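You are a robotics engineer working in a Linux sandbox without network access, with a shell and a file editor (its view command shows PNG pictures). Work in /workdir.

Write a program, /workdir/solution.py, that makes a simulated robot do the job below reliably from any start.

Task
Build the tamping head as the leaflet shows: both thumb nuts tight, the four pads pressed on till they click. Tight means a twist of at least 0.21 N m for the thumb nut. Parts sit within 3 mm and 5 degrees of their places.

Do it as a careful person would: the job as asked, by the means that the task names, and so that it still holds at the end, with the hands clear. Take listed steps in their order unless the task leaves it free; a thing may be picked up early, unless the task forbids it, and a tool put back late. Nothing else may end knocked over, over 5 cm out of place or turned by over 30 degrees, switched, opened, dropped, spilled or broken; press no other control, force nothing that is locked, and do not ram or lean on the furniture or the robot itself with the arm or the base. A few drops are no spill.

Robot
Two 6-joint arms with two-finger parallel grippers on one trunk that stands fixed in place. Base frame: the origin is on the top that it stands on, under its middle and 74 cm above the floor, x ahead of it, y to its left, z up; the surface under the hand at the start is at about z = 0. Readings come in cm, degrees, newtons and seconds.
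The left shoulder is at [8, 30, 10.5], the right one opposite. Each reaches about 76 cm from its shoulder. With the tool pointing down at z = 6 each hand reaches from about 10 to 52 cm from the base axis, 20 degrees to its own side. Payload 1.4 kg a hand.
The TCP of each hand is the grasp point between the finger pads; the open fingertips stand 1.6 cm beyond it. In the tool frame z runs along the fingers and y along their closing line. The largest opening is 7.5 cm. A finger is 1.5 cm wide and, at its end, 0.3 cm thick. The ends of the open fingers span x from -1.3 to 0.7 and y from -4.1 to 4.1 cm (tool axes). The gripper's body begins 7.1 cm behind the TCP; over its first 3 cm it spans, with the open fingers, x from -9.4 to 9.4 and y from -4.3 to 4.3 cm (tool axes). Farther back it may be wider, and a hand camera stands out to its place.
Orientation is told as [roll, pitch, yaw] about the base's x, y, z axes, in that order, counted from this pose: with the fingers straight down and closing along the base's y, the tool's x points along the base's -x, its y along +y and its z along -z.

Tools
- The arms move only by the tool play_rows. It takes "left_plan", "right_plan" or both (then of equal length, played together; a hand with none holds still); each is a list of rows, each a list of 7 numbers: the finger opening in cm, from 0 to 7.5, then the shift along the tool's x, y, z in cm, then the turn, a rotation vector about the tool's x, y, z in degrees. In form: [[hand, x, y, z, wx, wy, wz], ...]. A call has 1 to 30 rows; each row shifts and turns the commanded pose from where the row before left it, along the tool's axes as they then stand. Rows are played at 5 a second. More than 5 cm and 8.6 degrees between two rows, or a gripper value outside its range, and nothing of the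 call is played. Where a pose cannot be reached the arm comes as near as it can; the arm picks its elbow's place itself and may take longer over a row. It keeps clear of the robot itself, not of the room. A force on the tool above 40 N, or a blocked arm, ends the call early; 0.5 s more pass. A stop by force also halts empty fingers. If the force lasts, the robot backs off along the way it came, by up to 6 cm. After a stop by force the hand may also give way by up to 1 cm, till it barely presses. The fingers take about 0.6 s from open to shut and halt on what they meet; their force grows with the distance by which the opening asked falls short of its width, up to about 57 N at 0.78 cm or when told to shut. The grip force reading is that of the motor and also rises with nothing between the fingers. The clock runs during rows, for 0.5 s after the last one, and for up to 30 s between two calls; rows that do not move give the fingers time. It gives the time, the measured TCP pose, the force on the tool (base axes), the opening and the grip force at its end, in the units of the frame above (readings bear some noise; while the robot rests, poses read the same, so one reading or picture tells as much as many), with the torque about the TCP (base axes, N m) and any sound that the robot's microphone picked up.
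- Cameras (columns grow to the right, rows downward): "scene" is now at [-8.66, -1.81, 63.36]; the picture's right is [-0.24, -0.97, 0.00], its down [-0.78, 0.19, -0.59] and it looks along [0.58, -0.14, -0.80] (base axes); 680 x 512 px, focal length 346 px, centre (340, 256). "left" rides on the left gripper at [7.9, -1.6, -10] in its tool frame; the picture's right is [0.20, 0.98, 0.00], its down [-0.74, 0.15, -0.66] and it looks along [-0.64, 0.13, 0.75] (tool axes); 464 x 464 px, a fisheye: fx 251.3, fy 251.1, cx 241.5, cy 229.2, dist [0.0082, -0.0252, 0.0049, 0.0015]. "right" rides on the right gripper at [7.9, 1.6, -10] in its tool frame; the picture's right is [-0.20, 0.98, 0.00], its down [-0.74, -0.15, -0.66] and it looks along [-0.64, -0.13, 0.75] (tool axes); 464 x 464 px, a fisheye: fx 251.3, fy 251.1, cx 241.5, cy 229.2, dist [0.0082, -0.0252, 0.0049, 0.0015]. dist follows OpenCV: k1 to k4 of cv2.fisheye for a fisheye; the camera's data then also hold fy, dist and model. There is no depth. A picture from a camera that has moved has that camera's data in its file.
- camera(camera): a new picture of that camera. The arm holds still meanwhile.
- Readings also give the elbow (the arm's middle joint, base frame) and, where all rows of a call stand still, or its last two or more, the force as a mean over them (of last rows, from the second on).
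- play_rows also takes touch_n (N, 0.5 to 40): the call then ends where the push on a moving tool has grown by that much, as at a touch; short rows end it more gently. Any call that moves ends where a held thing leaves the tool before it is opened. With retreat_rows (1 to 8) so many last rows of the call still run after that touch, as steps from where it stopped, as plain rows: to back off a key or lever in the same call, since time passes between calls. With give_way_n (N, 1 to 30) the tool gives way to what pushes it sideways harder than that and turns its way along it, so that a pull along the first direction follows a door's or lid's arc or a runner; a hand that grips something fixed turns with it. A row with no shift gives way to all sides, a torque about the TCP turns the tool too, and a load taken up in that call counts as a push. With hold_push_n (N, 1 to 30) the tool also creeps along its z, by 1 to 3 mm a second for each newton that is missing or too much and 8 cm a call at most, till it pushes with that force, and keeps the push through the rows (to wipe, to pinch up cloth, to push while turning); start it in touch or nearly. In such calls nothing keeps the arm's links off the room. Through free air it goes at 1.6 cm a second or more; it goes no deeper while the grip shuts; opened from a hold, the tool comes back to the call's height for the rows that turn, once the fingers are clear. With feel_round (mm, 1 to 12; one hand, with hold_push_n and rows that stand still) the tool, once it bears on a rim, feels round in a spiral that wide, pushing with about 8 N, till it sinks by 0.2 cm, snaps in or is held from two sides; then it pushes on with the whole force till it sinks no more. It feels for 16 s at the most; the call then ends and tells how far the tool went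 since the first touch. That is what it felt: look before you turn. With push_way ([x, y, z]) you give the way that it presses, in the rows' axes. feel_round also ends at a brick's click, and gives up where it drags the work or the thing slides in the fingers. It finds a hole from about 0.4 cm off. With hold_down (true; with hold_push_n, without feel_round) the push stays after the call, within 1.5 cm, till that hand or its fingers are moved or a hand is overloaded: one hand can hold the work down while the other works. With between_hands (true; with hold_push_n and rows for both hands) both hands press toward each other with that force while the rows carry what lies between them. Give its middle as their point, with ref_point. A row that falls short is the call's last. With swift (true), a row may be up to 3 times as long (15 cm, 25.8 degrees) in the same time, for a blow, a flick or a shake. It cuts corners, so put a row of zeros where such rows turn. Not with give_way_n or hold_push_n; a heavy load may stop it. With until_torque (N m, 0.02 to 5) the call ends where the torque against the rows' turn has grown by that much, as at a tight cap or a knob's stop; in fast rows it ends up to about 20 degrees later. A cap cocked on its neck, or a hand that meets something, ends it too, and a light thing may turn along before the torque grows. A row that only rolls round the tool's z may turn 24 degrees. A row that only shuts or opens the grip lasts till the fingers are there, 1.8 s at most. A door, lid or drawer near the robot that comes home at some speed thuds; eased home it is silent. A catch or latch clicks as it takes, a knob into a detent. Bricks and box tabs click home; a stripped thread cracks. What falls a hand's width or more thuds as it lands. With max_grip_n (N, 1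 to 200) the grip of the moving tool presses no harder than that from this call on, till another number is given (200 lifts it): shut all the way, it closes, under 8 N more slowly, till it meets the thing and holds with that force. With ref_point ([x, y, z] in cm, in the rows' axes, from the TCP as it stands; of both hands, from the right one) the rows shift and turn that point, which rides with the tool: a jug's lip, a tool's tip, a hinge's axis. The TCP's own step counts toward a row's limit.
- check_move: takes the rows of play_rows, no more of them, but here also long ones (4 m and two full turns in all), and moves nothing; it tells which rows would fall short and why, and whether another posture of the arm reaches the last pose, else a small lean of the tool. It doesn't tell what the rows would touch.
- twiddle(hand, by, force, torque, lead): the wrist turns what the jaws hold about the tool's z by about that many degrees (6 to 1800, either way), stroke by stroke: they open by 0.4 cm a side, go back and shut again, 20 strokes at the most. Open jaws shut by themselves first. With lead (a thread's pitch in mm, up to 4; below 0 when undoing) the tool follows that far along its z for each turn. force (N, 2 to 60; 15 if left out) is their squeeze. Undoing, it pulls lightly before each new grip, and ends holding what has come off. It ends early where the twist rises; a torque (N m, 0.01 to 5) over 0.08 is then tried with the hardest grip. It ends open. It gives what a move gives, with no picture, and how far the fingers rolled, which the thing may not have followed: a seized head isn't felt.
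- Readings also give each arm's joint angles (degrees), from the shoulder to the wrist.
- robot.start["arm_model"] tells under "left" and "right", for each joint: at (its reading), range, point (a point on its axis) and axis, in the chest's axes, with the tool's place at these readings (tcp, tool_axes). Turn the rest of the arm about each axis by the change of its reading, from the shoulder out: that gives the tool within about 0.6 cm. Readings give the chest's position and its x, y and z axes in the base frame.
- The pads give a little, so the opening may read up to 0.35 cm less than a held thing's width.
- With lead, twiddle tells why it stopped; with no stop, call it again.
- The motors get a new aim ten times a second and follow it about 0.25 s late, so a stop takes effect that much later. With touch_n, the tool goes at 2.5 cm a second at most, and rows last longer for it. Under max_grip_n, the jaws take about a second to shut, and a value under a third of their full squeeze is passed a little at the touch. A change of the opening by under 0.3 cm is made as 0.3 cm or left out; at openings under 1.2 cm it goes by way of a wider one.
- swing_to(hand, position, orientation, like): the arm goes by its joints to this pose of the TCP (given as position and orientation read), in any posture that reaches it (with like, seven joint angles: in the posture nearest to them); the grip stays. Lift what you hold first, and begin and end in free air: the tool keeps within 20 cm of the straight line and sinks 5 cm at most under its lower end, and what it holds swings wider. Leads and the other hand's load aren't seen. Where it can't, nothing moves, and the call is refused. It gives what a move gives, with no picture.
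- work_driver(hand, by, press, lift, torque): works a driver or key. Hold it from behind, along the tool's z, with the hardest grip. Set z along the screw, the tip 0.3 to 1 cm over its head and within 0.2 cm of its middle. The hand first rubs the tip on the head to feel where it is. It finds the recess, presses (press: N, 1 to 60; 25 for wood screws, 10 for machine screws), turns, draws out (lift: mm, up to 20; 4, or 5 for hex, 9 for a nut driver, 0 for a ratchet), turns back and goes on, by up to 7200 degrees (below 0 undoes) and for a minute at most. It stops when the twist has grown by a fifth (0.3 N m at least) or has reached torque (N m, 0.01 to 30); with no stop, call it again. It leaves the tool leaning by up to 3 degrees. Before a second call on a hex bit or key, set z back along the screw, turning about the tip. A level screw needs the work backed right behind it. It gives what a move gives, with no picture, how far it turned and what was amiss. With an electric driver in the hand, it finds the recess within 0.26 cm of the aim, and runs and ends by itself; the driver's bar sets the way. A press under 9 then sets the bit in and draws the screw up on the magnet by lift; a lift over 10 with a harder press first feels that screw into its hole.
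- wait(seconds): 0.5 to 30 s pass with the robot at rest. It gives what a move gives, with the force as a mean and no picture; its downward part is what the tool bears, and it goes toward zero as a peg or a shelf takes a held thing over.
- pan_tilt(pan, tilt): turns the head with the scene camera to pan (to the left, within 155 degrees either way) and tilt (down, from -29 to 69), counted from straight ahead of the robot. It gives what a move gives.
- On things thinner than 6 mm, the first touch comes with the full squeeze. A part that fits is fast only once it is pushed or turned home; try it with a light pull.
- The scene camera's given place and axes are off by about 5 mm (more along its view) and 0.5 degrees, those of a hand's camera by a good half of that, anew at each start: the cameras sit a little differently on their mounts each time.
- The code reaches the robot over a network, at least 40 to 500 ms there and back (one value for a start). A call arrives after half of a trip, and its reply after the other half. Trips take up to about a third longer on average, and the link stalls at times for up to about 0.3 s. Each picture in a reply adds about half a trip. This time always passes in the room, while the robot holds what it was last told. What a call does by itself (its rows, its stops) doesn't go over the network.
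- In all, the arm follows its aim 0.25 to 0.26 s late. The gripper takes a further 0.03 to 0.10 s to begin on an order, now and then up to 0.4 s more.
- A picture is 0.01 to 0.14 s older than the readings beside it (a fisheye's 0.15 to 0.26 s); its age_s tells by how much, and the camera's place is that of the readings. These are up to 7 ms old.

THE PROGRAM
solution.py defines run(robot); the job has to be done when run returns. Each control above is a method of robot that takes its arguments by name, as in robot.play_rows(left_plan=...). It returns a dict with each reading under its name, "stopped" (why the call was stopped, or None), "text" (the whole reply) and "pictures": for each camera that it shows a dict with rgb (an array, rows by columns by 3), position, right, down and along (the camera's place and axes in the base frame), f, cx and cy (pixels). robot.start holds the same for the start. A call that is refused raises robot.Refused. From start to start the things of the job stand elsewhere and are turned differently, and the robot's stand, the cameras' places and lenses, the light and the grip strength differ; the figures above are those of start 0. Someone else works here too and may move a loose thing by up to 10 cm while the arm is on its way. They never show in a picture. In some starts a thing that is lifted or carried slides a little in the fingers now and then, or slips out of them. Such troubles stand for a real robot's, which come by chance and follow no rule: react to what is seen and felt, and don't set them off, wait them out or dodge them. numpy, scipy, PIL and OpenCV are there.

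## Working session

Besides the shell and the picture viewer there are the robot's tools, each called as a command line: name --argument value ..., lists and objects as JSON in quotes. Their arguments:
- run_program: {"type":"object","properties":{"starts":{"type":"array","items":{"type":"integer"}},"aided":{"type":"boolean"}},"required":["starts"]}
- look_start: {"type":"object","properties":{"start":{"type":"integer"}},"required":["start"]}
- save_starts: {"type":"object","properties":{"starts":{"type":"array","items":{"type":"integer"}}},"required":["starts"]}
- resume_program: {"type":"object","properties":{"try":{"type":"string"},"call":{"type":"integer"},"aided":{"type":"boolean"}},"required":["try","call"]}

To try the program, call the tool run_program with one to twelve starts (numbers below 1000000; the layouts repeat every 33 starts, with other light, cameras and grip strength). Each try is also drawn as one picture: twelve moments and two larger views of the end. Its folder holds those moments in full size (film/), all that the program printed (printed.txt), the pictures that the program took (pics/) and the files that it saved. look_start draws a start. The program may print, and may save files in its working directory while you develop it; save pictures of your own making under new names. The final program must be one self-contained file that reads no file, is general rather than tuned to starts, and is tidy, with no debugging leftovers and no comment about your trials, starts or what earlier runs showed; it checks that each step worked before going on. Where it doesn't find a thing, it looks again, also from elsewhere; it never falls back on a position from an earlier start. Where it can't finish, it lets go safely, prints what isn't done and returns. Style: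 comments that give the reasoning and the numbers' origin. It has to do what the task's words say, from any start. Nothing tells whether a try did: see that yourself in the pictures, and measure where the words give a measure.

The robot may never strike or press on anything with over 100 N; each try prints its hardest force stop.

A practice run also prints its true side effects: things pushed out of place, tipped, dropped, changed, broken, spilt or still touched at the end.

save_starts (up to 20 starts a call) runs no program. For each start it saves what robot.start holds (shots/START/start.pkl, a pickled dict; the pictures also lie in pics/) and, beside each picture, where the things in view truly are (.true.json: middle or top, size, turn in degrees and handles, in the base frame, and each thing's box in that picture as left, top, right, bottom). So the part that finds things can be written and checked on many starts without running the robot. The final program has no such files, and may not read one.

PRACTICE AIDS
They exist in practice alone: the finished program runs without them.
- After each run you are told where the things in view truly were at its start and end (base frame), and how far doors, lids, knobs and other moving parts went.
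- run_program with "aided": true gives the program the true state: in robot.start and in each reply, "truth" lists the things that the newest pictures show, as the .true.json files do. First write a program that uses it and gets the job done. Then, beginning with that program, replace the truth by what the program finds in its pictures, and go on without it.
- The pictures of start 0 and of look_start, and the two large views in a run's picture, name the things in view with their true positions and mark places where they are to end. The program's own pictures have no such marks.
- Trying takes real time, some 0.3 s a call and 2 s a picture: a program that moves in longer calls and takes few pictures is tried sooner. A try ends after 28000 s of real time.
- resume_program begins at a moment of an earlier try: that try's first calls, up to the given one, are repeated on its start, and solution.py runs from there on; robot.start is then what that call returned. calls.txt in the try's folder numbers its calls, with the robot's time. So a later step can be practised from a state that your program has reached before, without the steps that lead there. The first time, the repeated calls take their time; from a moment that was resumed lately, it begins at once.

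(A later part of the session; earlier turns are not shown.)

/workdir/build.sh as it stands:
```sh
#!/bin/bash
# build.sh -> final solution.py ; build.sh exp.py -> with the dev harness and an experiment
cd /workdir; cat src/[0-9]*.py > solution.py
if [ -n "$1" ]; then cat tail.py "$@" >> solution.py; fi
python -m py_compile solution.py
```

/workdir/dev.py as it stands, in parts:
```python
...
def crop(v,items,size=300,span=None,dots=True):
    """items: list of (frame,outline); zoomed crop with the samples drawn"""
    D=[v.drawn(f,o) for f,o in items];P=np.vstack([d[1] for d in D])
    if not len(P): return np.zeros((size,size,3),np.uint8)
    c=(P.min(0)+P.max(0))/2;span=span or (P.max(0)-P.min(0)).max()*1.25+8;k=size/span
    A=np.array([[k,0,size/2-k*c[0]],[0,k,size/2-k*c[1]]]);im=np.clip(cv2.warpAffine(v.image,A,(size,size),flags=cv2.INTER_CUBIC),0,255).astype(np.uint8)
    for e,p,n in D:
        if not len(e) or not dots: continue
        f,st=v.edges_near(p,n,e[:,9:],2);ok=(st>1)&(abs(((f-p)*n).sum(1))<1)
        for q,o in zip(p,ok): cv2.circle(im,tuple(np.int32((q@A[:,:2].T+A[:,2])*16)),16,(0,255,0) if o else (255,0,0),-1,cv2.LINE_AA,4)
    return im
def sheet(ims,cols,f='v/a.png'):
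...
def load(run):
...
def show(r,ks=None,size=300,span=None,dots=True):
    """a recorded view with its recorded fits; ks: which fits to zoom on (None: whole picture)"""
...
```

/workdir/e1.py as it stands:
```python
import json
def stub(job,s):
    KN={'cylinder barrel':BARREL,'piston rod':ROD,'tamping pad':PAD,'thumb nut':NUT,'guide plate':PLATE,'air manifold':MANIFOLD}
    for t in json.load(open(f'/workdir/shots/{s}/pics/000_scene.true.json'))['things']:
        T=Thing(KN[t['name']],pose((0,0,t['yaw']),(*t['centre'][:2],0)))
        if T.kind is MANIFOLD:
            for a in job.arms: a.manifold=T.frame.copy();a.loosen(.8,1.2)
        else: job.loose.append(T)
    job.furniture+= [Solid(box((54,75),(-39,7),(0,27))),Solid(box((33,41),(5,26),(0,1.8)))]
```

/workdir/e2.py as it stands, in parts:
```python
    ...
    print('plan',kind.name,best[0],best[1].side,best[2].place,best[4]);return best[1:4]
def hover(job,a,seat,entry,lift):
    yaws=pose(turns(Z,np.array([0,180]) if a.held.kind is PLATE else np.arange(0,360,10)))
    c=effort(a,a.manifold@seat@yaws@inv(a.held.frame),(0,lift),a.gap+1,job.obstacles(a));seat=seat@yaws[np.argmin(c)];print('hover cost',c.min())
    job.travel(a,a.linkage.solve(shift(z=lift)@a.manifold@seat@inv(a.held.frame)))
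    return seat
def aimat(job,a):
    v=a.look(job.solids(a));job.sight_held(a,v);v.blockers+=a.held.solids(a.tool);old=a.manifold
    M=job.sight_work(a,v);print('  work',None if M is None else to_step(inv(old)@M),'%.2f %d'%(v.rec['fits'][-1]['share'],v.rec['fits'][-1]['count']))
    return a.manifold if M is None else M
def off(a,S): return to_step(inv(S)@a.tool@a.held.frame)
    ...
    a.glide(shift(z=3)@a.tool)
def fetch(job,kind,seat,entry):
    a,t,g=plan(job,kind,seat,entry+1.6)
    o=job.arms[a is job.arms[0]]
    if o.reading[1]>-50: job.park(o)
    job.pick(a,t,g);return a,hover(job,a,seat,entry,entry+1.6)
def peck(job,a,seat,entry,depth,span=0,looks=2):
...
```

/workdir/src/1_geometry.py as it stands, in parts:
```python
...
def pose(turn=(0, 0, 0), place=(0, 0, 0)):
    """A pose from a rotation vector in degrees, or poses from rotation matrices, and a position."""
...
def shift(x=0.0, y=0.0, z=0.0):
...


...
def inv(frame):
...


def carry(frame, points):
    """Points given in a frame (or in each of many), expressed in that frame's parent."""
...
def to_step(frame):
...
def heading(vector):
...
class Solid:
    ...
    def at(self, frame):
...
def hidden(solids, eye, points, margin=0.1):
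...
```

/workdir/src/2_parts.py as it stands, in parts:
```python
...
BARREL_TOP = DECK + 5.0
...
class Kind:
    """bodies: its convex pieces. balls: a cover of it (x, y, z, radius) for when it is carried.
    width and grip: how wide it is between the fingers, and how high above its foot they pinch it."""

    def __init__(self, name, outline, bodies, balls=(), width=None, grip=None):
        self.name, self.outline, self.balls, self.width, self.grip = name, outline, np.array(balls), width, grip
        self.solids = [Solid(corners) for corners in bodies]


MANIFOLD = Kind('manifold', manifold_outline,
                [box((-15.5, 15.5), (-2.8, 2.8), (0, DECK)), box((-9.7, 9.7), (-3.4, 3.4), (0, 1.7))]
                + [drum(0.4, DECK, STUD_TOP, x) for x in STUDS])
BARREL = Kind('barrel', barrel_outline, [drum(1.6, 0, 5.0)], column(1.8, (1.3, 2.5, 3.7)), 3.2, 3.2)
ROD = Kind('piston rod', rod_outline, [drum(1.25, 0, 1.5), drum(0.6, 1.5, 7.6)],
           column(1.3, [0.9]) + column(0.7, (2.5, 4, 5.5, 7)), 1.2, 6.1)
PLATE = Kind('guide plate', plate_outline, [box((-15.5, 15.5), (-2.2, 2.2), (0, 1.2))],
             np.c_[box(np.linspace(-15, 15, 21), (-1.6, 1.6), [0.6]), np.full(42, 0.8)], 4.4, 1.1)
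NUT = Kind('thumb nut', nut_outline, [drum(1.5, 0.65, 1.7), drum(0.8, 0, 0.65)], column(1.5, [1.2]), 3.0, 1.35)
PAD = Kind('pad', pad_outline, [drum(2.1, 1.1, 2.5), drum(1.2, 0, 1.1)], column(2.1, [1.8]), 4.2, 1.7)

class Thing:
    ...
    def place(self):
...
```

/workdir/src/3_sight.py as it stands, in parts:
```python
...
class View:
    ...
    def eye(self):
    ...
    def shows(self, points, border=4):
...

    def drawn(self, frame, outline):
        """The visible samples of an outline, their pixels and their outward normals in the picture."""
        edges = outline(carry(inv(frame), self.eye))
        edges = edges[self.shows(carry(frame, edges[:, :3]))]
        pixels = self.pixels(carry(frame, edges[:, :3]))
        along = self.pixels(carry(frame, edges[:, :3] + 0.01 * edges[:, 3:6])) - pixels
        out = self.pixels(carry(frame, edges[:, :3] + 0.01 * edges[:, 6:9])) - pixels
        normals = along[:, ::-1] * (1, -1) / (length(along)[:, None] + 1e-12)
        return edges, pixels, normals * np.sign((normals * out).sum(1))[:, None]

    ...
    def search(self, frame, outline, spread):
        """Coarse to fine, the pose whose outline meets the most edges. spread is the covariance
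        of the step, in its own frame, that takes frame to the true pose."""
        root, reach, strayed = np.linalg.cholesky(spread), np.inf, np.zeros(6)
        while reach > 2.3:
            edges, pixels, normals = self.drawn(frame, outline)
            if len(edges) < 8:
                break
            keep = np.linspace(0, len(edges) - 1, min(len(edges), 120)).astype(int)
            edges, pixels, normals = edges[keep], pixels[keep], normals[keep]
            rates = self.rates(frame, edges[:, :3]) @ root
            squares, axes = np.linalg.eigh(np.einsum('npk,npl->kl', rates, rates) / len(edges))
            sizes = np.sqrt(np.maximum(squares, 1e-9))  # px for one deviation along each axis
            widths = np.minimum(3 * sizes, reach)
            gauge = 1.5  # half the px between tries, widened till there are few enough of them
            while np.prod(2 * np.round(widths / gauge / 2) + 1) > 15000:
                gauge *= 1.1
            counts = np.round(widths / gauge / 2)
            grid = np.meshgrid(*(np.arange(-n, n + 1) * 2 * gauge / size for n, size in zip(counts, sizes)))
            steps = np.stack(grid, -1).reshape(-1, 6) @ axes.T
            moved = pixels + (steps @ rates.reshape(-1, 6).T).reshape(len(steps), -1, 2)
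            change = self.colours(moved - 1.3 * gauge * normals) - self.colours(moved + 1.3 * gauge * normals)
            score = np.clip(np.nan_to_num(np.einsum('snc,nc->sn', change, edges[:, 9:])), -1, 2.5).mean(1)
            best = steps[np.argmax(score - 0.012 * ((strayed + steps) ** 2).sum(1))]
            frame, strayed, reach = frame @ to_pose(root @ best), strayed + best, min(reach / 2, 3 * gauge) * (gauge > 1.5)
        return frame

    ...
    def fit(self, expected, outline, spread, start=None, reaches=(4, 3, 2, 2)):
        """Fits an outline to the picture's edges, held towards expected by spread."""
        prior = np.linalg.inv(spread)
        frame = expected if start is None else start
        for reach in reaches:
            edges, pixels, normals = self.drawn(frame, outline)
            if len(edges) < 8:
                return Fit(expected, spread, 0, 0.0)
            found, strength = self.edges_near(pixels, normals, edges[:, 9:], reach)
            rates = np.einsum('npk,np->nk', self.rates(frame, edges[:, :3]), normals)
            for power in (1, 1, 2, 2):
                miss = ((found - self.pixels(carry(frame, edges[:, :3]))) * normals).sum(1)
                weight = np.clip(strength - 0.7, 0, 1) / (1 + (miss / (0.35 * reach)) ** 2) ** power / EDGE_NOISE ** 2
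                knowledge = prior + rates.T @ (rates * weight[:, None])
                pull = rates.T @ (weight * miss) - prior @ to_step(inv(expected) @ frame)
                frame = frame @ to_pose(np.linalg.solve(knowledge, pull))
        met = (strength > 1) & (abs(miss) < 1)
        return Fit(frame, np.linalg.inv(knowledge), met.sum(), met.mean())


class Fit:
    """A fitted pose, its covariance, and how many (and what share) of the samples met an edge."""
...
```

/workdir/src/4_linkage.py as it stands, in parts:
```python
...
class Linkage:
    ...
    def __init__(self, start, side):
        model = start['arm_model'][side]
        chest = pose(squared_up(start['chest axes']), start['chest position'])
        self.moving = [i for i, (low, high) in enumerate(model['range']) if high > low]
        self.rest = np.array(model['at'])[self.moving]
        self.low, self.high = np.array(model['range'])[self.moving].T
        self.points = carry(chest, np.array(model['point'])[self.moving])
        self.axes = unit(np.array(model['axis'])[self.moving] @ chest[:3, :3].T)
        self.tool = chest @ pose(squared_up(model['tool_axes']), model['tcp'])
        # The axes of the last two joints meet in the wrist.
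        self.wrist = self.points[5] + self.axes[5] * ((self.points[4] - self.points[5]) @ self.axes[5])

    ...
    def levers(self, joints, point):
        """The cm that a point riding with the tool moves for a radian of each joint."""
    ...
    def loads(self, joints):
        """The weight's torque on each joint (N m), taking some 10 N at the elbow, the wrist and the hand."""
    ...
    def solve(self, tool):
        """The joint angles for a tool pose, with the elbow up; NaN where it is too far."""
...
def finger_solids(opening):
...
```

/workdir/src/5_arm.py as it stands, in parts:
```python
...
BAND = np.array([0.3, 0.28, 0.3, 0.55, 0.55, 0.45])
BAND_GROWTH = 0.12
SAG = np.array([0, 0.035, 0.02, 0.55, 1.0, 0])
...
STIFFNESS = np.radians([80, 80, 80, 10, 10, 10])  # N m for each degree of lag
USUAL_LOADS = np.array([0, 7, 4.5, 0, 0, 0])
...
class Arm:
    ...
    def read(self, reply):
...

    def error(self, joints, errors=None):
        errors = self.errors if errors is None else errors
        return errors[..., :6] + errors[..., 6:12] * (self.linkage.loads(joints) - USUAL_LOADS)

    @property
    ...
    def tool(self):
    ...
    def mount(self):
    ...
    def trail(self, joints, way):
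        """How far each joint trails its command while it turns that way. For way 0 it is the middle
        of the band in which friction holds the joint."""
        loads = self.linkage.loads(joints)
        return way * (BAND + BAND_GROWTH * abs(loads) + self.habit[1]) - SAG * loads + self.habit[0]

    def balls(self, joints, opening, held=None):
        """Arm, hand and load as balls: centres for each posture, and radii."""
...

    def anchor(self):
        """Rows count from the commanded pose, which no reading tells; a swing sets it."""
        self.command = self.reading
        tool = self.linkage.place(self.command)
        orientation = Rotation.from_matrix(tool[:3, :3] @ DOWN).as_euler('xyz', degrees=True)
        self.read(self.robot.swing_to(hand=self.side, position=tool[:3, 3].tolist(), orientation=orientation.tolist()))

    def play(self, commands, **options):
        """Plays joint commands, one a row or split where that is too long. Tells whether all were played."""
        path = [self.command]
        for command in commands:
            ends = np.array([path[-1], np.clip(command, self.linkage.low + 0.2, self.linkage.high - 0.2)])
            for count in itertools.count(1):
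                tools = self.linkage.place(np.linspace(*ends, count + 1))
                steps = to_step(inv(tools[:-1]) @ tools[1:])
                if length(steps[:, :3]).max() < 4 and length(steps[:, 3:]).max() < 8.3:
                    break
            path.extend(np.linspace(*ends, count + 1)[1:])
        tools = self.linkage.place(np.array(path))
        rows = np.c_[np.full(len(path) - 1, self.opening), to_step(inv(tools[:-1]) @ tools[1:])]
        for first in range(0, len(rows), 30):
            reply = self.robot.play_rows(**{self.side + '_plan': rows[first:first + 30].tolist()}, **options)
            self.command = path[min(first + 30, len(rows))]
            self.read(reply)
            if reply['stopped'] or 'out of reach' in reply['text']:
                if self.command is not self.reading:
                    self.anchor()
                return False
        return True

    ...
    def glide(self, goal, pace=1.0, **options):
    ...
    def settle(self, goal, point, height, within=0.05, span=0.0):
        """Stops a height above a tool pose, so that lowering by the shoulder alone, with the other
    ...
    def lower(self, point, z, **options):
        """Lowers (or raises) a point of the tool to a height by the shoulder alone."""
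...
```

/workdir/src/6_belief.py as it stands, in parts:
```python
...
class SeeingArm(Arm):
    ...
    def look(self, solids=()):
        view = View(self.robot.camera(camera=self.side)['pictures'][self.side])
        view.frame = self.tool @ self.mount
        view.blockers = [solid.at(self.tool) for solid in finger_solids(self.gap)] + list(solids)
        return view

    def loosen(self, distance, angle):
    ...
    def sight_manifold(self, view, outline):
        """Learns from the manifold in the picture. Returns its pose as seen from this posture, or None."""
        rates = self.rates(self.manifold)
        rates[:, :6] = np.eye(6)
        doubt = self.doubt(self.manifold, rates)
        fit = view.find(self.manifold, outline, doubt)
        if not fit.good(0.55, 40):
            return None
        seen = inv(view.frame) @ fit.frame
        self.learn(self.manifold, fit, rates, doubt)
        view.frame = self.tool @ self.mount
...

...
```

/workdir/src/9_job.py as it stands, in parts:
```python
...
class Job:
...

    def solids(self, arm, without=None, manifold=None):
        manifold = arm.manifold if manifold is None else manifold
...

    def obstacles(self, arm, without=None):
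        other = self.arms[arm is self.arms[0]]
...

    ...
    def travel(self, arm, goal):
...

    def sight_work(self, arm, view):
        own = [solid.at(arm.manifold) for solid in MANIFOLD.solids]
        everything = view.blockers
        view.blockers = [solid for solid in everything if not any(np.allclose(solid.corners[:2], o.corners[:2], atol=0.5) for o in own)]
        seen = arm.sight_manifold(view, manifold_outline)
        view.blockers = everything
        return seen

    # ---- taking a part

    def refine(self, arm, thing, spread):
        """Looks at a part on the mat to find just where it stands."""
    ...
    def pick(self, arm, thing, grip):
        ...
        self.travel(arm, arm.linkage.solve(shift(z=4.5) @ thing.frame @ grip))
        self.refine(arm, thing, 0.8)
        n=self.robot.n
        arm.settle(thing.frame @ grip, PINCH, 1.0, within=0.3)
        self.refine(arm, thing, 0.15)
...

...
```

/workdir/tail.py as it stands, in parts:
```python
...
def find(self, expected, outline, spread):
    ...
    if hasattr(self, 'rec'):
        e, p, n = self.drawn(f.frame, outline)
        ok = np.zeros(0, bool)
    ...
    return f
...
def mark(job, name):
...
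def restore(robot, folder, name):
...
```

run_program --starts '[0,6]'

```text
start 0: the program ran to its end; ended at 179 s after 95 calls; force stops 0; side effects: none; picture: runs/020_start0/film.png
truly, at the start (base frame, cm): air manifold middle [32.7, -12.9, 5.0], turned -88.0 degrees; cylinder barrel middle [27.3, 13.0, 2.5], turned 71.0 degrees; piston rod middle [46.0, -6.0, 3.8], turned -93.0 degrees; cylinder barrel middle [24.7, 20.1, 2.5], turned -67.0 degrees; piston rod middle [59.8, 10.8, 3.8], turned -145.0 degrees; cylinder barrel middle [47.6, -0.9, 2.5], turned -129.0 degrees; piston rod middle [19.9, 14.7, 3.8], turned -167.0 degrees; cylinder barrel middle [54.3, 17.6, 2.5], turned -174.0 degrees; piston rod middle [47.6, 6.5, 3.8], turned -158.0 degrees; guide plate middle [19.9, -17.8, 0.6], turned -110.0 degrees; tamping pad middle [47.4, -44.7, 1.3], turned 23.0 degrees; tamping pad middle [34.1, -49.2, 1.3], turned -152.0 degrees; tamping pad middle [47.4, -20.1, 1.3], turned -72.0 degrees; tamping pad middle [24.1, -38.0, 1.3], turned 120.0 degrees; thumb nut middle [38.9, -32.8, 0.9], turned 21.0 degrees; thumb nut middle [43.2, -12.7, 0.9], turned 131.0 degrees
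truly, at the end (base frame, cm): air manifold middle [32.7, -12.9, 5.0], turned -88.0 degrees; cylinder barrel middle [27.3, 13.0, 2.5], turned 71.0 degrees; piston rod middle [46.0, -6.0, 3.8], turned -93.0 degrees; cylinder barrel middle [24.7, 20.1, 2.5], turned -67.0 degrees; piston rod middle [59.8, 10.8, 3.8], turned -145.0 degrees; cylinder barrel middle [47.6, -0.9, 2.5], turned -129.0 degrees; piston rod middle [19.9, 14.7, 3.8], turned -167.0 degrees; cylinder barrel middle [54.3, 17.6, 2.5], turned -174.0 degrees; piston rod middle [47.6, 6.5, 3.8], turned -158.0 degrees; guide plate middle [19.9, -17.8, 0.6], turned -110.0 degrees; tamping pad middle [47.4, -44.7, 1.3], turned 23.0 degrees; tamping pad middle [34.1, -49.2, 1.3], turned -152.0 degrees; tamping pad middle [47.4, -20.1, 1.3], turned -72.0 degrees; tamping pad middle [24.1, -38.0, 1.3], turned 120.0 degrees; thumb nut middle [38.9, -32.8, 0.9], turned 21.0 degrees; thumb nut middle [43.2, -12.7, 0.9], turned 131.0 degrees
fresh mid [-0.05 -0.28  0.24 -0.36 -0.06 -0.08] half [0.26 1.26 0.79 0.75 0.66 0.37] sd [0.09 0.27 0.58 0.29 0.09 0.12] t 2.5
travel mid [ 0.04 -0.3   0.4  -0.41 -0.    0.06] half [0.33 1.29 0.74 0.68 0.66 0.46] sd [0.17 0.08 0.23 0.16 0.08 0.12] t 2.5
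idle mid [ 0.09 -0.03  0.18 -0.46 -0.03  0.08] half [0.27 1.09 0.56 0.6  0.64 0.38] sd [0.07 0.2  0.24 0.15 0.07 0.11] t 3.9
swing mid [-0.01 -0.17 -0.28  0.06 -0.02 -0.01] half [0.33 1.34 1.1  1.64 1.36 1.42] sd [0.08 0.13 0.28 0.16 0.13 0.05] t 1.0
after mid [-0.05 -0.2  -0.02 -0.1  -0.03 -0.02] half [0.32 1.23 0.77 0.67 0.69 0.45] sd [0.03 0.11 0.17 0.08 0.09 0.09] t 2.5
swing 1.6 mid [ 0.03 -0.23 -0.12 -0.14  0.05  0.03] half [0.35 1.51 1.23 1.36 1.15 1.05] sd [0.04 0.1  0.29 0.13 0.06 0.08] t 1.0
steps 4 [0.34 0.44 0.68 0.57 0.67 0.89 0.79 0.85 0.77 0.87 0.77 0.99]
steps 3 [0.48 0.65 0.88 1.14 0.85 0.71 0.88 0.99 0.77 0.7  0.88 1.11]
steps 0 [0.59 0.49 0.52 0.51 0.53 0.46 0.56 0.47 0.56 0.47 0.49 0.43]
calls 95 real 130

start 6: the program ran to its end; ended at 164 s after 95 calls; force stops 0; side effects: none; picture: runs/020_start6/film.png
truly, at the start (base frame, cm): air manifold middle [37.0, -1.2, 5.0], turned -93.0 degrees; cylinder barrel middle [26.3, 12.1, 2.5], turned 167.0 degrees; piston rod middle [28.7, 31.3, 3.8], turned -120.0 degrees; cylinder barrel middle [20.2, 2.9, 2.5], turned -135.0 degrees; piston rod middle [34.8, 26.6, 3.8], turned -94.0 degrees; cylinder barrel middle [20.6, 15.9, 2.5], turned 61.0 degrees; piston rod middle [45.6, -1.6, 3.8], turned -36.0 degrees; cylinder barrel middle [10.2, 15.2, 2.5], turned -163.0 degrees; piston rod middle [44.8, 42.2, 3.8], turned 56.0 degrees; guide plate middle [13.2, -7.9, 0.6], turned -93.0 degrees; tamping pad middle [46.9, -34.8, 1.3], turned 53.0 degrees; tamping pad middle [25.8, -13.6, 1.3], turned 148.0 degrees; tamping pad middle [24.0, -24.3, 1.3], turned -174.0 degrees; tamping pad middle [57.1, -20.6, 1.3], turned 134.0 degrees; thumb nut middle [45.7, 7.4, 0.9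], turned -21.0 degrees; thumb nut middle [46.6, -20.8, 0.9], turned -3.0 degrees
truly, at the end (base frame, cm): air manifold middle [37.0, -1.2, 5.0], turned -93.0 degrees; cylinder barrel middle [26.3, 12.1, 2.5], turned 167.0 degrees; piston rod middle [28.7, 31.3, 3.8], turned -120.0 degrees; cylinder barrel middle [20.2, 2.9, 2.5], turned -135.0 degrees; piston rod middle [34.8, 26.6, 3.8], turned -94.0 degrees; cylinder barrel middle [20.6, 15.9, 2.5], turned 61.0 degrees; piston rod middle [45.6, -1.6, 3.8], turned -36.0 degrees; cylinder barrel middle [10.2, 15.2, 2.5], turned -163.0 degrees; piston rod middle [44.8, 42.2, 3.8], turned 56.0 degrees; guide plate middle [13.2, -7.9, 0.6], turned -93.0 degrees; tamping pad middle [46.9, -34.8, 1.3], turned 53.0 degrees; tamping pad middle [25.8, -13.6, 1.3], turned 148.0 degrees; tamping pad middle [24.0, -24.3, 1.3], turned -174.0 degrees; tamping pad middle [57.1, -20.6, 1.3], turned 134.0 degrees; thumb nut middle [45.7, 7.4, 0.9], turned -21.0 degrees; thumb nut middle [46.6, -20.8, 0.9], turned -3.0 degrees
fresh mid [-0.01 -0.12 -0.07 -0.11  0.04 -0.01] half [0.38 1.18 0.75 0.7  0.67 0.36] sd [0.07 0.13 0.3  0.19 0.14 0.04] t 2.4
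travel mid [-0.01  0.06 -0.14 -0.2   0.02  0.02] half [0.35 1.15 0.65 0.63 0.72 0.32] sd [0.07 0.09 0.14 0.08 0.05 0.09] t 2.4
idle mid [ 0.01  0.09  0.08 -0.47 -0.05 -0.01] half [0.35 1.13 0.7  0.73 0.6  0.4 ] sd [0.04 0.16 0.18 0.12 0.11 0.11] t 3.7
swing mid [-0.03 -0.31  0.02 -0.12 -0.01 -0.01] half [0.4  1.26 1.14 1.8  1.35 1.34] sd [0.06 0.16 0.15 0.13 0.05 0.11] t 0.8
after mid [-0.04 -0.17  0.09 -0.21 -0.08  0.  ] half [0.37 1.23 0.82 0.8  0.69 0.41] sd [0.09 0.09 0.19 0.08 0.12 0.04] t 2.4
swing 1.6 mid [ 0.02 -0.24 -0.07 -0.15 -0.04  0.02] half [0.4  1.42 1.23 1.41 1.13 1.06] sd [0.06 0.14 0.22 0.13 0.11 0.05] t 0.8
steps 4 [0.51 0.57 0.68 0.78 0.51 0.49 0.7  0.84 0.86 0.73 0.74 0.96]
steps 3 [0.65 0.74 0.44 0.67 0.87 0.65 0.67 0.85 0.78 0.82 1.03 0.85]
steps 0 [0.74 0.57 0.61 0.56 0.57 0.53 0.5  0.52 0.51 0.59 0.56 0.57]
calls 95 real 121
```

```bash
cd /workdir && python - <<'E'
p='src/2_parts.py';s=open(p).read()
s=s.replace('''    width and grip: how wide it is between the fingers, and how high above its foot they pinch it."""

    def __init__(self, name, outline, bodies, balls=(), width=None, grip=None):
        self.name, self.outline, self.balls, self.width, self.grip = name, outline, np.array(balls), width, grip
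''','''    width and grip: how wide it is between the fingers, and how high above its foot they pinch it.
    weight: in newtons."""

    def __init__(self, name, outline, bodies, balls=(), width=None, grip=None, weight=None):
        self.name, self.outline, self.balls = name, outline, np.array(balls)
        self.width, self.grip, self.weight = width, grip, weight
''')
s=s.replace("3.2, 3.2)","3.2, 3.2, 0.4)").replace("1.2, 6.1)","1.2, 6.1, 0.7)").replace("4.4, 1.1)","4.4, 1.1, 4.2)").replace("3.0, 1.35)","3.0, 1.35, 0.6)").replace("4.2, 1.7)","4.2, 1.7, 0.3)")
s+='''

def joint_outline(things):
    """The outline of several things, without the edges that they hide from each other."""
    solids = [thing.solids() for thing in things]

    def outline(eye):
        tables = []
        for thing, own in zip(things, solids):
            edges = thing.kind.outline(carry(inv(thing.frame), eye))
            turn = thing.frame[:3, :3].T
            edges = np.c_[carry(thing.frame, edges[:, :3]), edges[:, 3:6] @ turn, edges[:, 6:9] @ turn, edges[:, 9:]]
            others = [solid for group in solids if group is not own for solid in group]
            tables.append(edges[~hidden(others, eye, edges[:, :3])])
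        return np.vstack(tables)
    return outline
'''
open(p,'w').write(s)
p='src/3_sight.py';s=open(p).read()
s=s.replace('''    def drawn(self, frame, outline):
        """The visible samples of an outline, their pixels and their outward normals in the picture."""
        edges = outline(carry(inv(frame), self.eye))
        edges = edges[self.shows(carry(frame, edges[:, :3]))]
''','''    def visible(self, frame, outline):
        edges = outline(carry(inv(frame), self.eye))
        return edges[self.shows(carry(frame, edges[:, :3]))]

    def drawn(self, frame, edges):
        """The pixels of an outline's samples, and their outward normals in the picture."""
''').replace("return edges, pixels, normals * np.sign","return pixels, normals * np.sign")
s=s.replace('''            edges, pixels, normals = self.drawn(frame, outline)
            if len(edges) < 8:
                break
            keep = np.linspace(0, len(edges) - 1, min(len(edges), 120)).astype(int)
            edges, pixels, normals = edges[keep], pixels[keep], normals[keep]
''','''            edges = self.visible(frame, outline)
            if len(edges) < 8:
                break
            edges = edges[np.linspace(0, len(edges) - 1, min(len(edges), 120)).astype(int)]
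            pixels, normals = self.drawn(frame, edges)
''').replace('''        for reach in reaches:
            edges, pixels, normals = self.drawn(frame, outline)
            if len(edges) < 8:
                return Fit(expected, spread, 0, 0.0)
''','''        edges = self.visible(frame, outline)
        if len(edges) < 8:
            return Fit(expected, spread, 0, 0.0)
        for reach in reaches:
            pixels, normals = self.drawn(frame, edges)
''')
open(p,'w').write(s)
p='src/5_arm.py';s=open(p).read()
s=s.replace('''    def error(self, joints, errors=None):
        errors = self.errors if errors is None else errors
        return errors[..., :6] + errors[..., 6:12] * (self.linkage.loads(joints) - USUAL_LOADS)
''','''    def burden(self, joints):
        """The torque of the held part on each joint; the motors do not know of it."""
        if self.held is None:
            return np.zeros(6)
        middle = self.linkage.place(joints) @ self.held.frame @ np.r_[self.held.kind.balls[:, :3].mean(0), 1]
        return -self.linkage.levers(joints, middle[..., :3])[..., 2] * self.held.kind.weight / 100

    def error(self, joints, errors=None):
        errors = self.errors if errors is None else errors
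        return errors[..., :6] + errors[..., 6:12] * (self.linkage.loads(joints) + self.burden(joints) - USUAL_LOADS)
''')
s=s.replace('''        loads = self.linkage.loads(joints)
        return way * (BAND + BAND_GROWTH * abs(loads) + self.habit[1]) - SAG * loads + self.habit[0]
''','''        loads, burden = self.linkage.loads(joints), self.burden(joints)
        width = BAND + BAND_GROWTH * abs(loads + burden) + self.habit[1]
        return way * width - SAG * loads - burden / STIFFNESS + self.habit[0]
''')
s=s.replace('''    def anchor(self):
        """Rows count from the commanded pose, which no reading tells; a swing sets it."""
        self.command = self.reading
''','''    def anchor(self):
        """Rows count from the commanded pose, which no reading tells and which drifts; a swing sets it."""
        self.command = np.clip(self.reading + self.trail(self.reading, 0), *self.linkage.limits)
''')
s=s.replace("np.clip(command, self.linkage.low + 0.2, self.linkage.high - 0.2)","np.clip(command, *self.linkage.limits)")
open(p,'w').write(s)
p='src/4_linkage.py';s=open(p).read()
s=s.replace("        self.points = carry(chest","        self.limits = self.low + 0.2, self.high - 0.2\n        self.points = carry(chest")
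open(p,'w').write(s)
p='src/9_job.py';s=open(p).read()
a=s.index("    def solids(self");b=s.index("    def obstacles(")
s=s[:a]+'''    def loose_solids(self, without=None):
        return [solid for thing in self.loose if thing is not without for solid in thing.solids()]

    def work(self):
        return [Thing(MANIFOLD, np.eye(4))] + self.fitted

    def solids(self, arm, without=None):
        work = [] if arm.manifold is None else self.work()
        return self.loose_solids(without) + [solid for thing in work if thing is not without
                                             for solid in thing.solids(arm.manifold)]

'''+s[b:]
a=s.index("    def sight_work(self");b=s.index("    # ---- taking")
s=s[:a]+'''    def sight_work(self, arm, view):
        blockers = view.blockers
        view.blockers = arm.in_the_way() + self.loose_solids() + (arm.held.solids(arm.tool) if arm.held else [])
        seen = arm.sight_manifold(view, joint_outline(self.work()))
        view.blockers = blockers
        return seen

'''+s[b:]
s=s.replace("""        self.refine(arm, thing, 0.8)
""","""        self.refine(arm, thing, 0.8)
        arm.anchor()
""")
open(p,'w').write(s)
p='src/6_belief.py';s=open(p).read()
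s=s.replace("""        view.blockers = [solid.at(self.tool) for solid in finger_solids(self.gap)] + list(solids)
        return view
""","""        view.blockers = self.in_the_way() + list(solids)
        return view

    def in_the_way(self):
        return [solid.at(self.tool) for solid in finger_solids(self.gap)]
""")
open(p,'w').write(s)
s=open('tail.py').read()
s=s.replace("e, p, n = self.drawn(f.frame, outline)","e = self.visible(f.frame, outline); p, n = self.drawn(f.frame, e)")
open('tail.py','w').write(s)
s=open('dev.py').read()
s=s.replace("D=[v.drawn(f,o) for f,o in items]","D=[(v.visible(f,o),*v.drawn(f,v.visible(f,o))) for f,o in items]")
open('dev.py','w').write(s)
s=open('e2.py').read()
s=s.replace("v.blockers+=a.held.solids(a.tool);","")
s=s.replace("def hover(job,a,seat,entry,lift):","def hover(job,a,seat,entry,lift,aside=0):").replace("job.travel(a,a.linkage.solve(shift(z=lift)@a.manifold@seat@inv(a.held.frame)))","""goal=shift(z=lift)@a.manifold@seat@inv(a.held.frame)
    job.travel(a,a.linkage.solve(goal@shift(0,-aside*np.sign(a.mount[1,3]),0)))""")
s=s.replace("def fetch(job,kind,seat,entry):","def fetch(job,kind,seat,entry,aside=0):").replace("hover(job,a,seat,entry,entry+1.6)","hover(job,a,seat,entry,entry+1.6,aside)")
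open('e2.py','w').write(s)
E
cat > e3.py <<'E'
def main(robot):
    job=restore(robot,'018_start0','rod3')
    for a in job.arms: a.habit*=0
    a,seat=fetch(job,PLATE,shift(0,0,BARREL_TOP),3.25,5)
    mark(job,'plateover')
    S=aimat(job,a)@seat;print(off(a,S),a.habit)
    if off(a,S)[2]<4.4: return
    a.glide(shift(z=4.85)@S@inv(a.held.frame),.5);print(off(a,S));aimat(job,a)
    tip=a.held.place;n=robot.n
    ok=a.settle(shift(z=3.25)@S@inv(a.held.frame),tip,1,within=.05,span=9);print('settle',ok,job.robot.n-n,off(a,S))
    a.look();mark(job,'plateset')
    a.lower(tip,S[2,3]+2.7,free=False);print('lower',off(a,S),a.reply[a.side+'_contact_force'])
    a.look();mark(job,'platelow')
E
./build.sh e1.py e2.py e3.py
```

```text
(no output)
```

resume_program --try "018_start0" --call 389

```text
start 0: the program ran to its end; ended at 900 s after 26 calls; force stops 0; side effects: th plate is still touched; picture: runs/021_start0/film.png
truly, at the start (base frame, cm): air manifold middle [32.7, -12.9, 5.0], turned -88.0 degrees; cylinder barrel middle [27.3, 13.0, 2.5], turned 71.0 degrees; piston rod middle [46.0, -6.0, 3.8], turned -93.0 degrees; cylinder barrel middle [24.7, 20.1, 2.5], turned -67.0 degrees; piston rod middle [59.8, 10.8, 3.8], turned -145.0 degrees; cylinder barrel middle [47.6, -0.9, 2.5], turned -129.0 degrees; piston rod middle [19.9, 14.7, 3.8], turned -167.0 degrees; cylinder barrel middle [54.3, 17.6, 2.5], turned -174.0 degrees; piston rod middle [47.6, 6.5, 3.8], turned -158.0 degrees; guide plate middle [19.9, -17.8, 0.6], turned -110.0 degrees; tamping pad middle [47.4, -44.7, 1.3], turned 23.0 degrees; tamping pad middle [34.1, -49.2, 1.3], turned -152.0 degrees; tamping pad middle [47.4, -20.1, 1.3], turned -72.0 degrees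; tamping pad middle [24.1, -38.0, 1.3], turned 120.0 degrees; thumb nut middle [38.9, -32.8, 0.9], turned 21.0 degrees; thumb nut middle [43.2, -12.7, 0.9], turned 131.0 degrees
truly, at the end (base frame, cm): air manifold middle [32.7, -12.9, 5.0], turned -88.0 degrees; cylinder barrel middle [32.4, -3.9, 4.9], turned 40.0 degrees; piston rod middle [32.7, -9.9, 6.8], turned -59.0 degrees; cylinder barrel middle [32.9, -15.9, 4.9], turned -99.0 degrees; piston rod middle [33.0, -22.0, 6.8], turned -147.0 degrees; cylinder barrel middle [33.0, -21.9, 4.9], turned -18.0 degrees; piston rod middle [32.4, -4.0, 6.8], turned 161.0 degrees; cylinder barrel middle [32.7, -9.9, 4.9], turned 131.0 degrees; piston rod middle [32.9, -16.0, 6.8], turned 162.0 degrees; guide plate middle [32.6, -13.1, 11.2], turned -88.0 degrees; tamping pad middle [47.4, -44.7, 1.3], turned 23.0 degrees; tamping pad middle [34.1, -49.2, 1.3], turned -152.0 degrees; tamping pad middle [47.4, -20.1, 1.3], turned -72.0 degrees; tamping pad middle [24.1, -38.0, 1.3], turned 120.0 degrees; thumb nut middle [38.9, -32.8, 0.9], turned 21.0 degrees; thumb nut middle [43.2, -12.7, 0.9], turned 131.0 degrees
plan guide plate 1.4384578902964542 left [ 19.9 -17.8   0. ] 30
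  pick miss True 6 [-0.03 -0.87 -0.35] [-0.21 -0.08  0.3 ]
  pick miss True 7 [-0.2  -0.68 -0.15] [-0.06 -0.02  0.1 ]
  gap 4.37 44.8 [ 0.08 -0.04  0.06]
  held [-0.17  0.02 -0.12 -0.38 -0.74  0.18] 0.78 224 sd [0.01 0.01 0.01 0.31 0.08 0.06]
hover cost 0.10320961096546971
MARK plateover call 405
  held [ 0.    0.   -0.02 -0.39  0.08  0.04] 0.93 272 sd [0.01 0.01 0.01 0.29 0.06 0.04]
  work None 0.54 81
[ 0.14  4.83  4.77 -0.52 -0.09 -0.22] [[ 0.    0.28 -0.23  0.51 -0.02 -0.05]
 [ 0.    0.18 -0.02  0.12  0.02 -0.07]]
[-0.15 -0.22  4.83 -0.29 -0.   -0.17]
  held [-0.   -0.01  0.   -0.27  0.03  0.01] 0.94 275 sd [0.01 0.01 0.01 0.28 0.06 0.04]
  work None 0.00 0
settle True 4 [ 0.01 -0.01  4.62  0.81 -1.22 -0.08]
MARK plateset call 413
lower [ 0.11 -0.03  3.03  0.1   0.39 -0.05] [-4.2, 6.1, -4.2]
MARK platelow call 415
calls 415 real 64
```

```bash
cd /workdir && cat > t.py <<'E'
from dev import *
L=load('021')
V=L['views'];print([(r['n'],len(r['fits'])) for r in V])
sheet([show(V[3],[1],size=440),show(V[3],[1],size=440,dots=False),show(V[-1],size=440)],3)
for n,k,kw,r in L['calls']:
    if k=='play_rows' and n>=405: print(n,len(kw['left_plan']),r['left_joint angles'],r['left_position'],r['stopped'],r['left_contact_force'])
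f=V[3]['fits'][1];print(to_step(inv(f['expected'])@f['frame']),np.sqrt(np.diag(f['cov'])),np.sqrt(np.diag(f['spread'])))
E
python t.py
```

```text
[(391, 1), (394, 1), (401, 1), (406, 2), (408, 2), (413, 0), (415, 0)]
405 3 [50.5, 54.3, 0.0, 21.1, 78.4, 71.9, -31.9] [37.35, -12.64, 14.79] None [-1.1, -1.0, -2.5]
407 14 [55.8, 37.1, 0.0, 52.0, 63.1, 74.5, -27.2] [32.08, -12.77, 14.97] None [3.2, -2.9, -3.6]
409 6 [55.8, 35.0, 0.0, 57.0, 58.6, 74.7, -27.2] [32.22, -12.87, 14.43] None [6.1, -8.2, 0.3]
410 6 [55.8, 34.8, 0.0, 57.1, 58.3, 74.9, -27.1] [32.28, -12.96, 14.6] None [1.2, 1.1, -4.1]
411 6 [55.8, 34.9, 0.0, 57.0, 58.5, 75.0, -27.4] [32.3, -12.91, 14.62] None [-2.9, 3.5, -6.3]
412 6 [55.8, 34.9, 0.0, 56.5, 58.9, 75.0, -27.4] [32.27, -12.89, 14.78] None [-3.8, 5.3, -8.1]
414 13 [55.9, 36.9, 0.0, 56.5, 58.8, 75.2, -27.4] [32.32, -13.04, 13.09] None [-4.2, 6.1, -4.2]
[ 0.03  0.14  0.01  0.12 -0.12  0.07] [0.04 0.02 0.03 0.13 0.12 0.11] [0.09 0.09 0.09 0.17 0.17 0.13]
```

View /workdir/v/a.png

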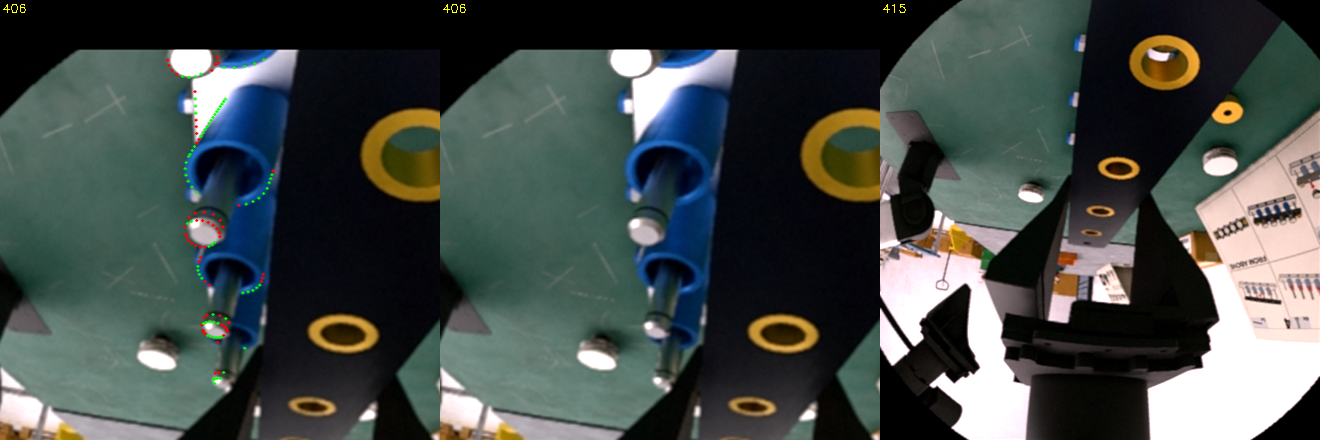

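```bash
cd /workdir && sed -i 's/fit.good(0.55, 40)/fit.good(0.5, 35)/' src/6_belief.py && cat > e3.py <<'E'
def main(robot):
    job=restore(robot,'021_start0','plateover');a=job.arms[0]
    seat=shift(0,0,BARREL_TOP)
    if (a.tool@a.held.frame)[:3,0]@a.manifold[:3,0]<0: seat=seat@pose((0,0,180))
    S=aimat(job,a)@seat;print(off(a,S),S[:3,3],heading(S[:3,0]))
    a.glide(shift(z=4.85)@S@inv(a.held.frame),.5);tip=a.held.place
    for o in [(0,0),(-.15,0),(.15,0),(0,.15),(0,-.15),(-.3,0),(.3,0),(0,.3),(0,-.3)]:
        n=robot.n
        ok=a.settle(shift(z=3.25)@S@shift(*o)@inv(a.held.frame),tip,.9,within=.04,span=9);n=robot.n-n
        a.lower(tip,S[2,3]+2.6,free=False);print(o,ok,n,off(a,S),a.reply[a.side+'_contact_force'])
        if o==(0,0): mark(job,'platelow')
        a.lower(tip,S[2,3]+4.3,free=False)
E
./build.sh e1.py e2.py e3.py
```

```text
(no output)
```

resume_program --try "021_start0" --call 405

```text
start 0: the program ran to its end; ended at 1069 s after 85 calls; force stops 0; side effects: th plate is still touched; picture: runs/022_start0/film.png
truly, at the start (base frame, cm): air manifold middle [32.7, -12.9, 5.0], turned -88.0 degrees; cylinder barrel middle [27.3, 13.0, 2.5], turned 71.0 degrees; piston rod middle [46.0, -6.0, 3.8], turned -93.0 degrees; cylinder barrel middle [24.7, 20.1, 2.5], turned -67.0 degrees; piston rod middle [59.8, 10.8, 3.8], turned -145.0 degrees; cylinder barrel middle [47.6, -0.9, 2.5], turned -129.0 degrees; piston rod middle [19.9, 14.7, 3.8], turned -167.0 degrees; cylinder barrel middle [54.3, 17.6, 2.5], turned -174.0 degrees; piston rod middle [47.6, 6.5, 3.8], turned -158.0 degrees; guide plate middle [19.9, -17.8, 0.6], turned -110.0 degrees; tamping pad middle [47.4, -44.7, 1.3], turned 23.0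 degrees; tamping pad middle [34.1, -49.2, 1.3], turned -152.0 degrees; tamping pad middle [47.4, -20.1, 1.3], turned -72.0 degrees; tamping pad middle [24.1, -38.0, 1.3], turned 120.0 degrees; thumb nut middle [38.9, -32.8, 0.9], turned 21.0 degrees; thumb nut middle [43.2, -12.7, 0.9], turned 131.0 degrees
truly, at the end (base frame, cm): air manifold middle [32.7, -12.9, 5.0], turned -88.0 degrees; cylinder barrel middle [32.4, -3.9, 4.9], turned 40.0 degrees; piston rod middle [32.7, -9.9, 6.8], turned -59.0 degrees; cylinder barrel middle [32.9, -15.9, 4.9], turned -99.0 degrees; piston rod middle [33.0, -22.0, 6.8], turned -147.0 degrees; cylinder barrel middle [33.0, -21.9, 4.9], turned -19.0 degrees; piston rod middle [32.4, -4.0, 6.8], turned 161.0 degrees; cylinder barrel middle [32.7, -9.9, 4.9], turned 131.0 degrees; piston rod middle [32.9, -16.0, 6.8], turned 162.0 degrees; guide plate middle [32.3, -13.1, 12.9], turned -88.0 degrees; tamping pad middle [47.4, -44.7, 1.3], turned 23.0 degrees; tamping pad middle [34.1, -49.2, 1.3], turned -152.0 degrees; tamping pad middle [47.4, -20.1, 1.3], turned -72.0 degrees; tamping pad middle [24.1, -38.0, 1.3], turned 120.0 degrees; thumb nut middle [38.9, -32.8, 0.9], turned 21.0 degrees; thumb nut middle [43.2, -12.7, 0.9], turned 131.0 degrees
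  held [ 0.    0.   -0.02 -0.4   0.09  0.05] 0.93 272 sd [0.01 0.01 0.01 0.29 0.06 0.04]
  work [ 0.02  0.09  0.    0.07 -0.05  0.08] 0.55 82
[ 0.12  4.72  4.76 -0.63  0.02 -0.27] [ 32.74 -12.74   7.4 ] -87.49420310673332
(0, 0) False 9 [ 0.22 -0.03  3.02  0.46  0.66 -0.18] [-5.6, 8.2, -5.1]
MARK platelow call 417
(-0.15, 0) False 8 [-0.07  0.01  2.52 -0.32  1.    0.08] [-3.6, 3.2, -5.4]
(0.15, 0) True 4 [ 0.18  0.08  3.05 -0.11 -0.02  0.08] [-2.6, 3.5, -2.4]
(0, 0.15) True 7 [ 0.05  0.11  2.9  -0.28  0.41 -0.08] [-5.1, 6.0, -5.7]
(0, -0.15) False 8 [ 0.05 -0.32  3.06  0.15  0.17 -0.1 ] [-3.8, 7.1, -4.9]
(-0.3, 0) False 8 [-0.21 -0.05  2.69 -0.65  0.4  -0.13] [-4.8, 5.9, -6.4]
(0.3, 0) False 8 [ 0.24 -0.11  3.1   0.03  0.13  0.12] [-0.4, -1.1, -1.4]
(0, 0.3) True 7 [ 0.04  0.25  3.14 -0.2  -0.48 -0.21] [-2.6, 1.9, -2.0]
(0, -0.3) True 6 [ 0.07 -0.37  3.05 -0.    0.04 -0.29] [-4.9, 6.8, -4.7]
calls 490 real 231
```

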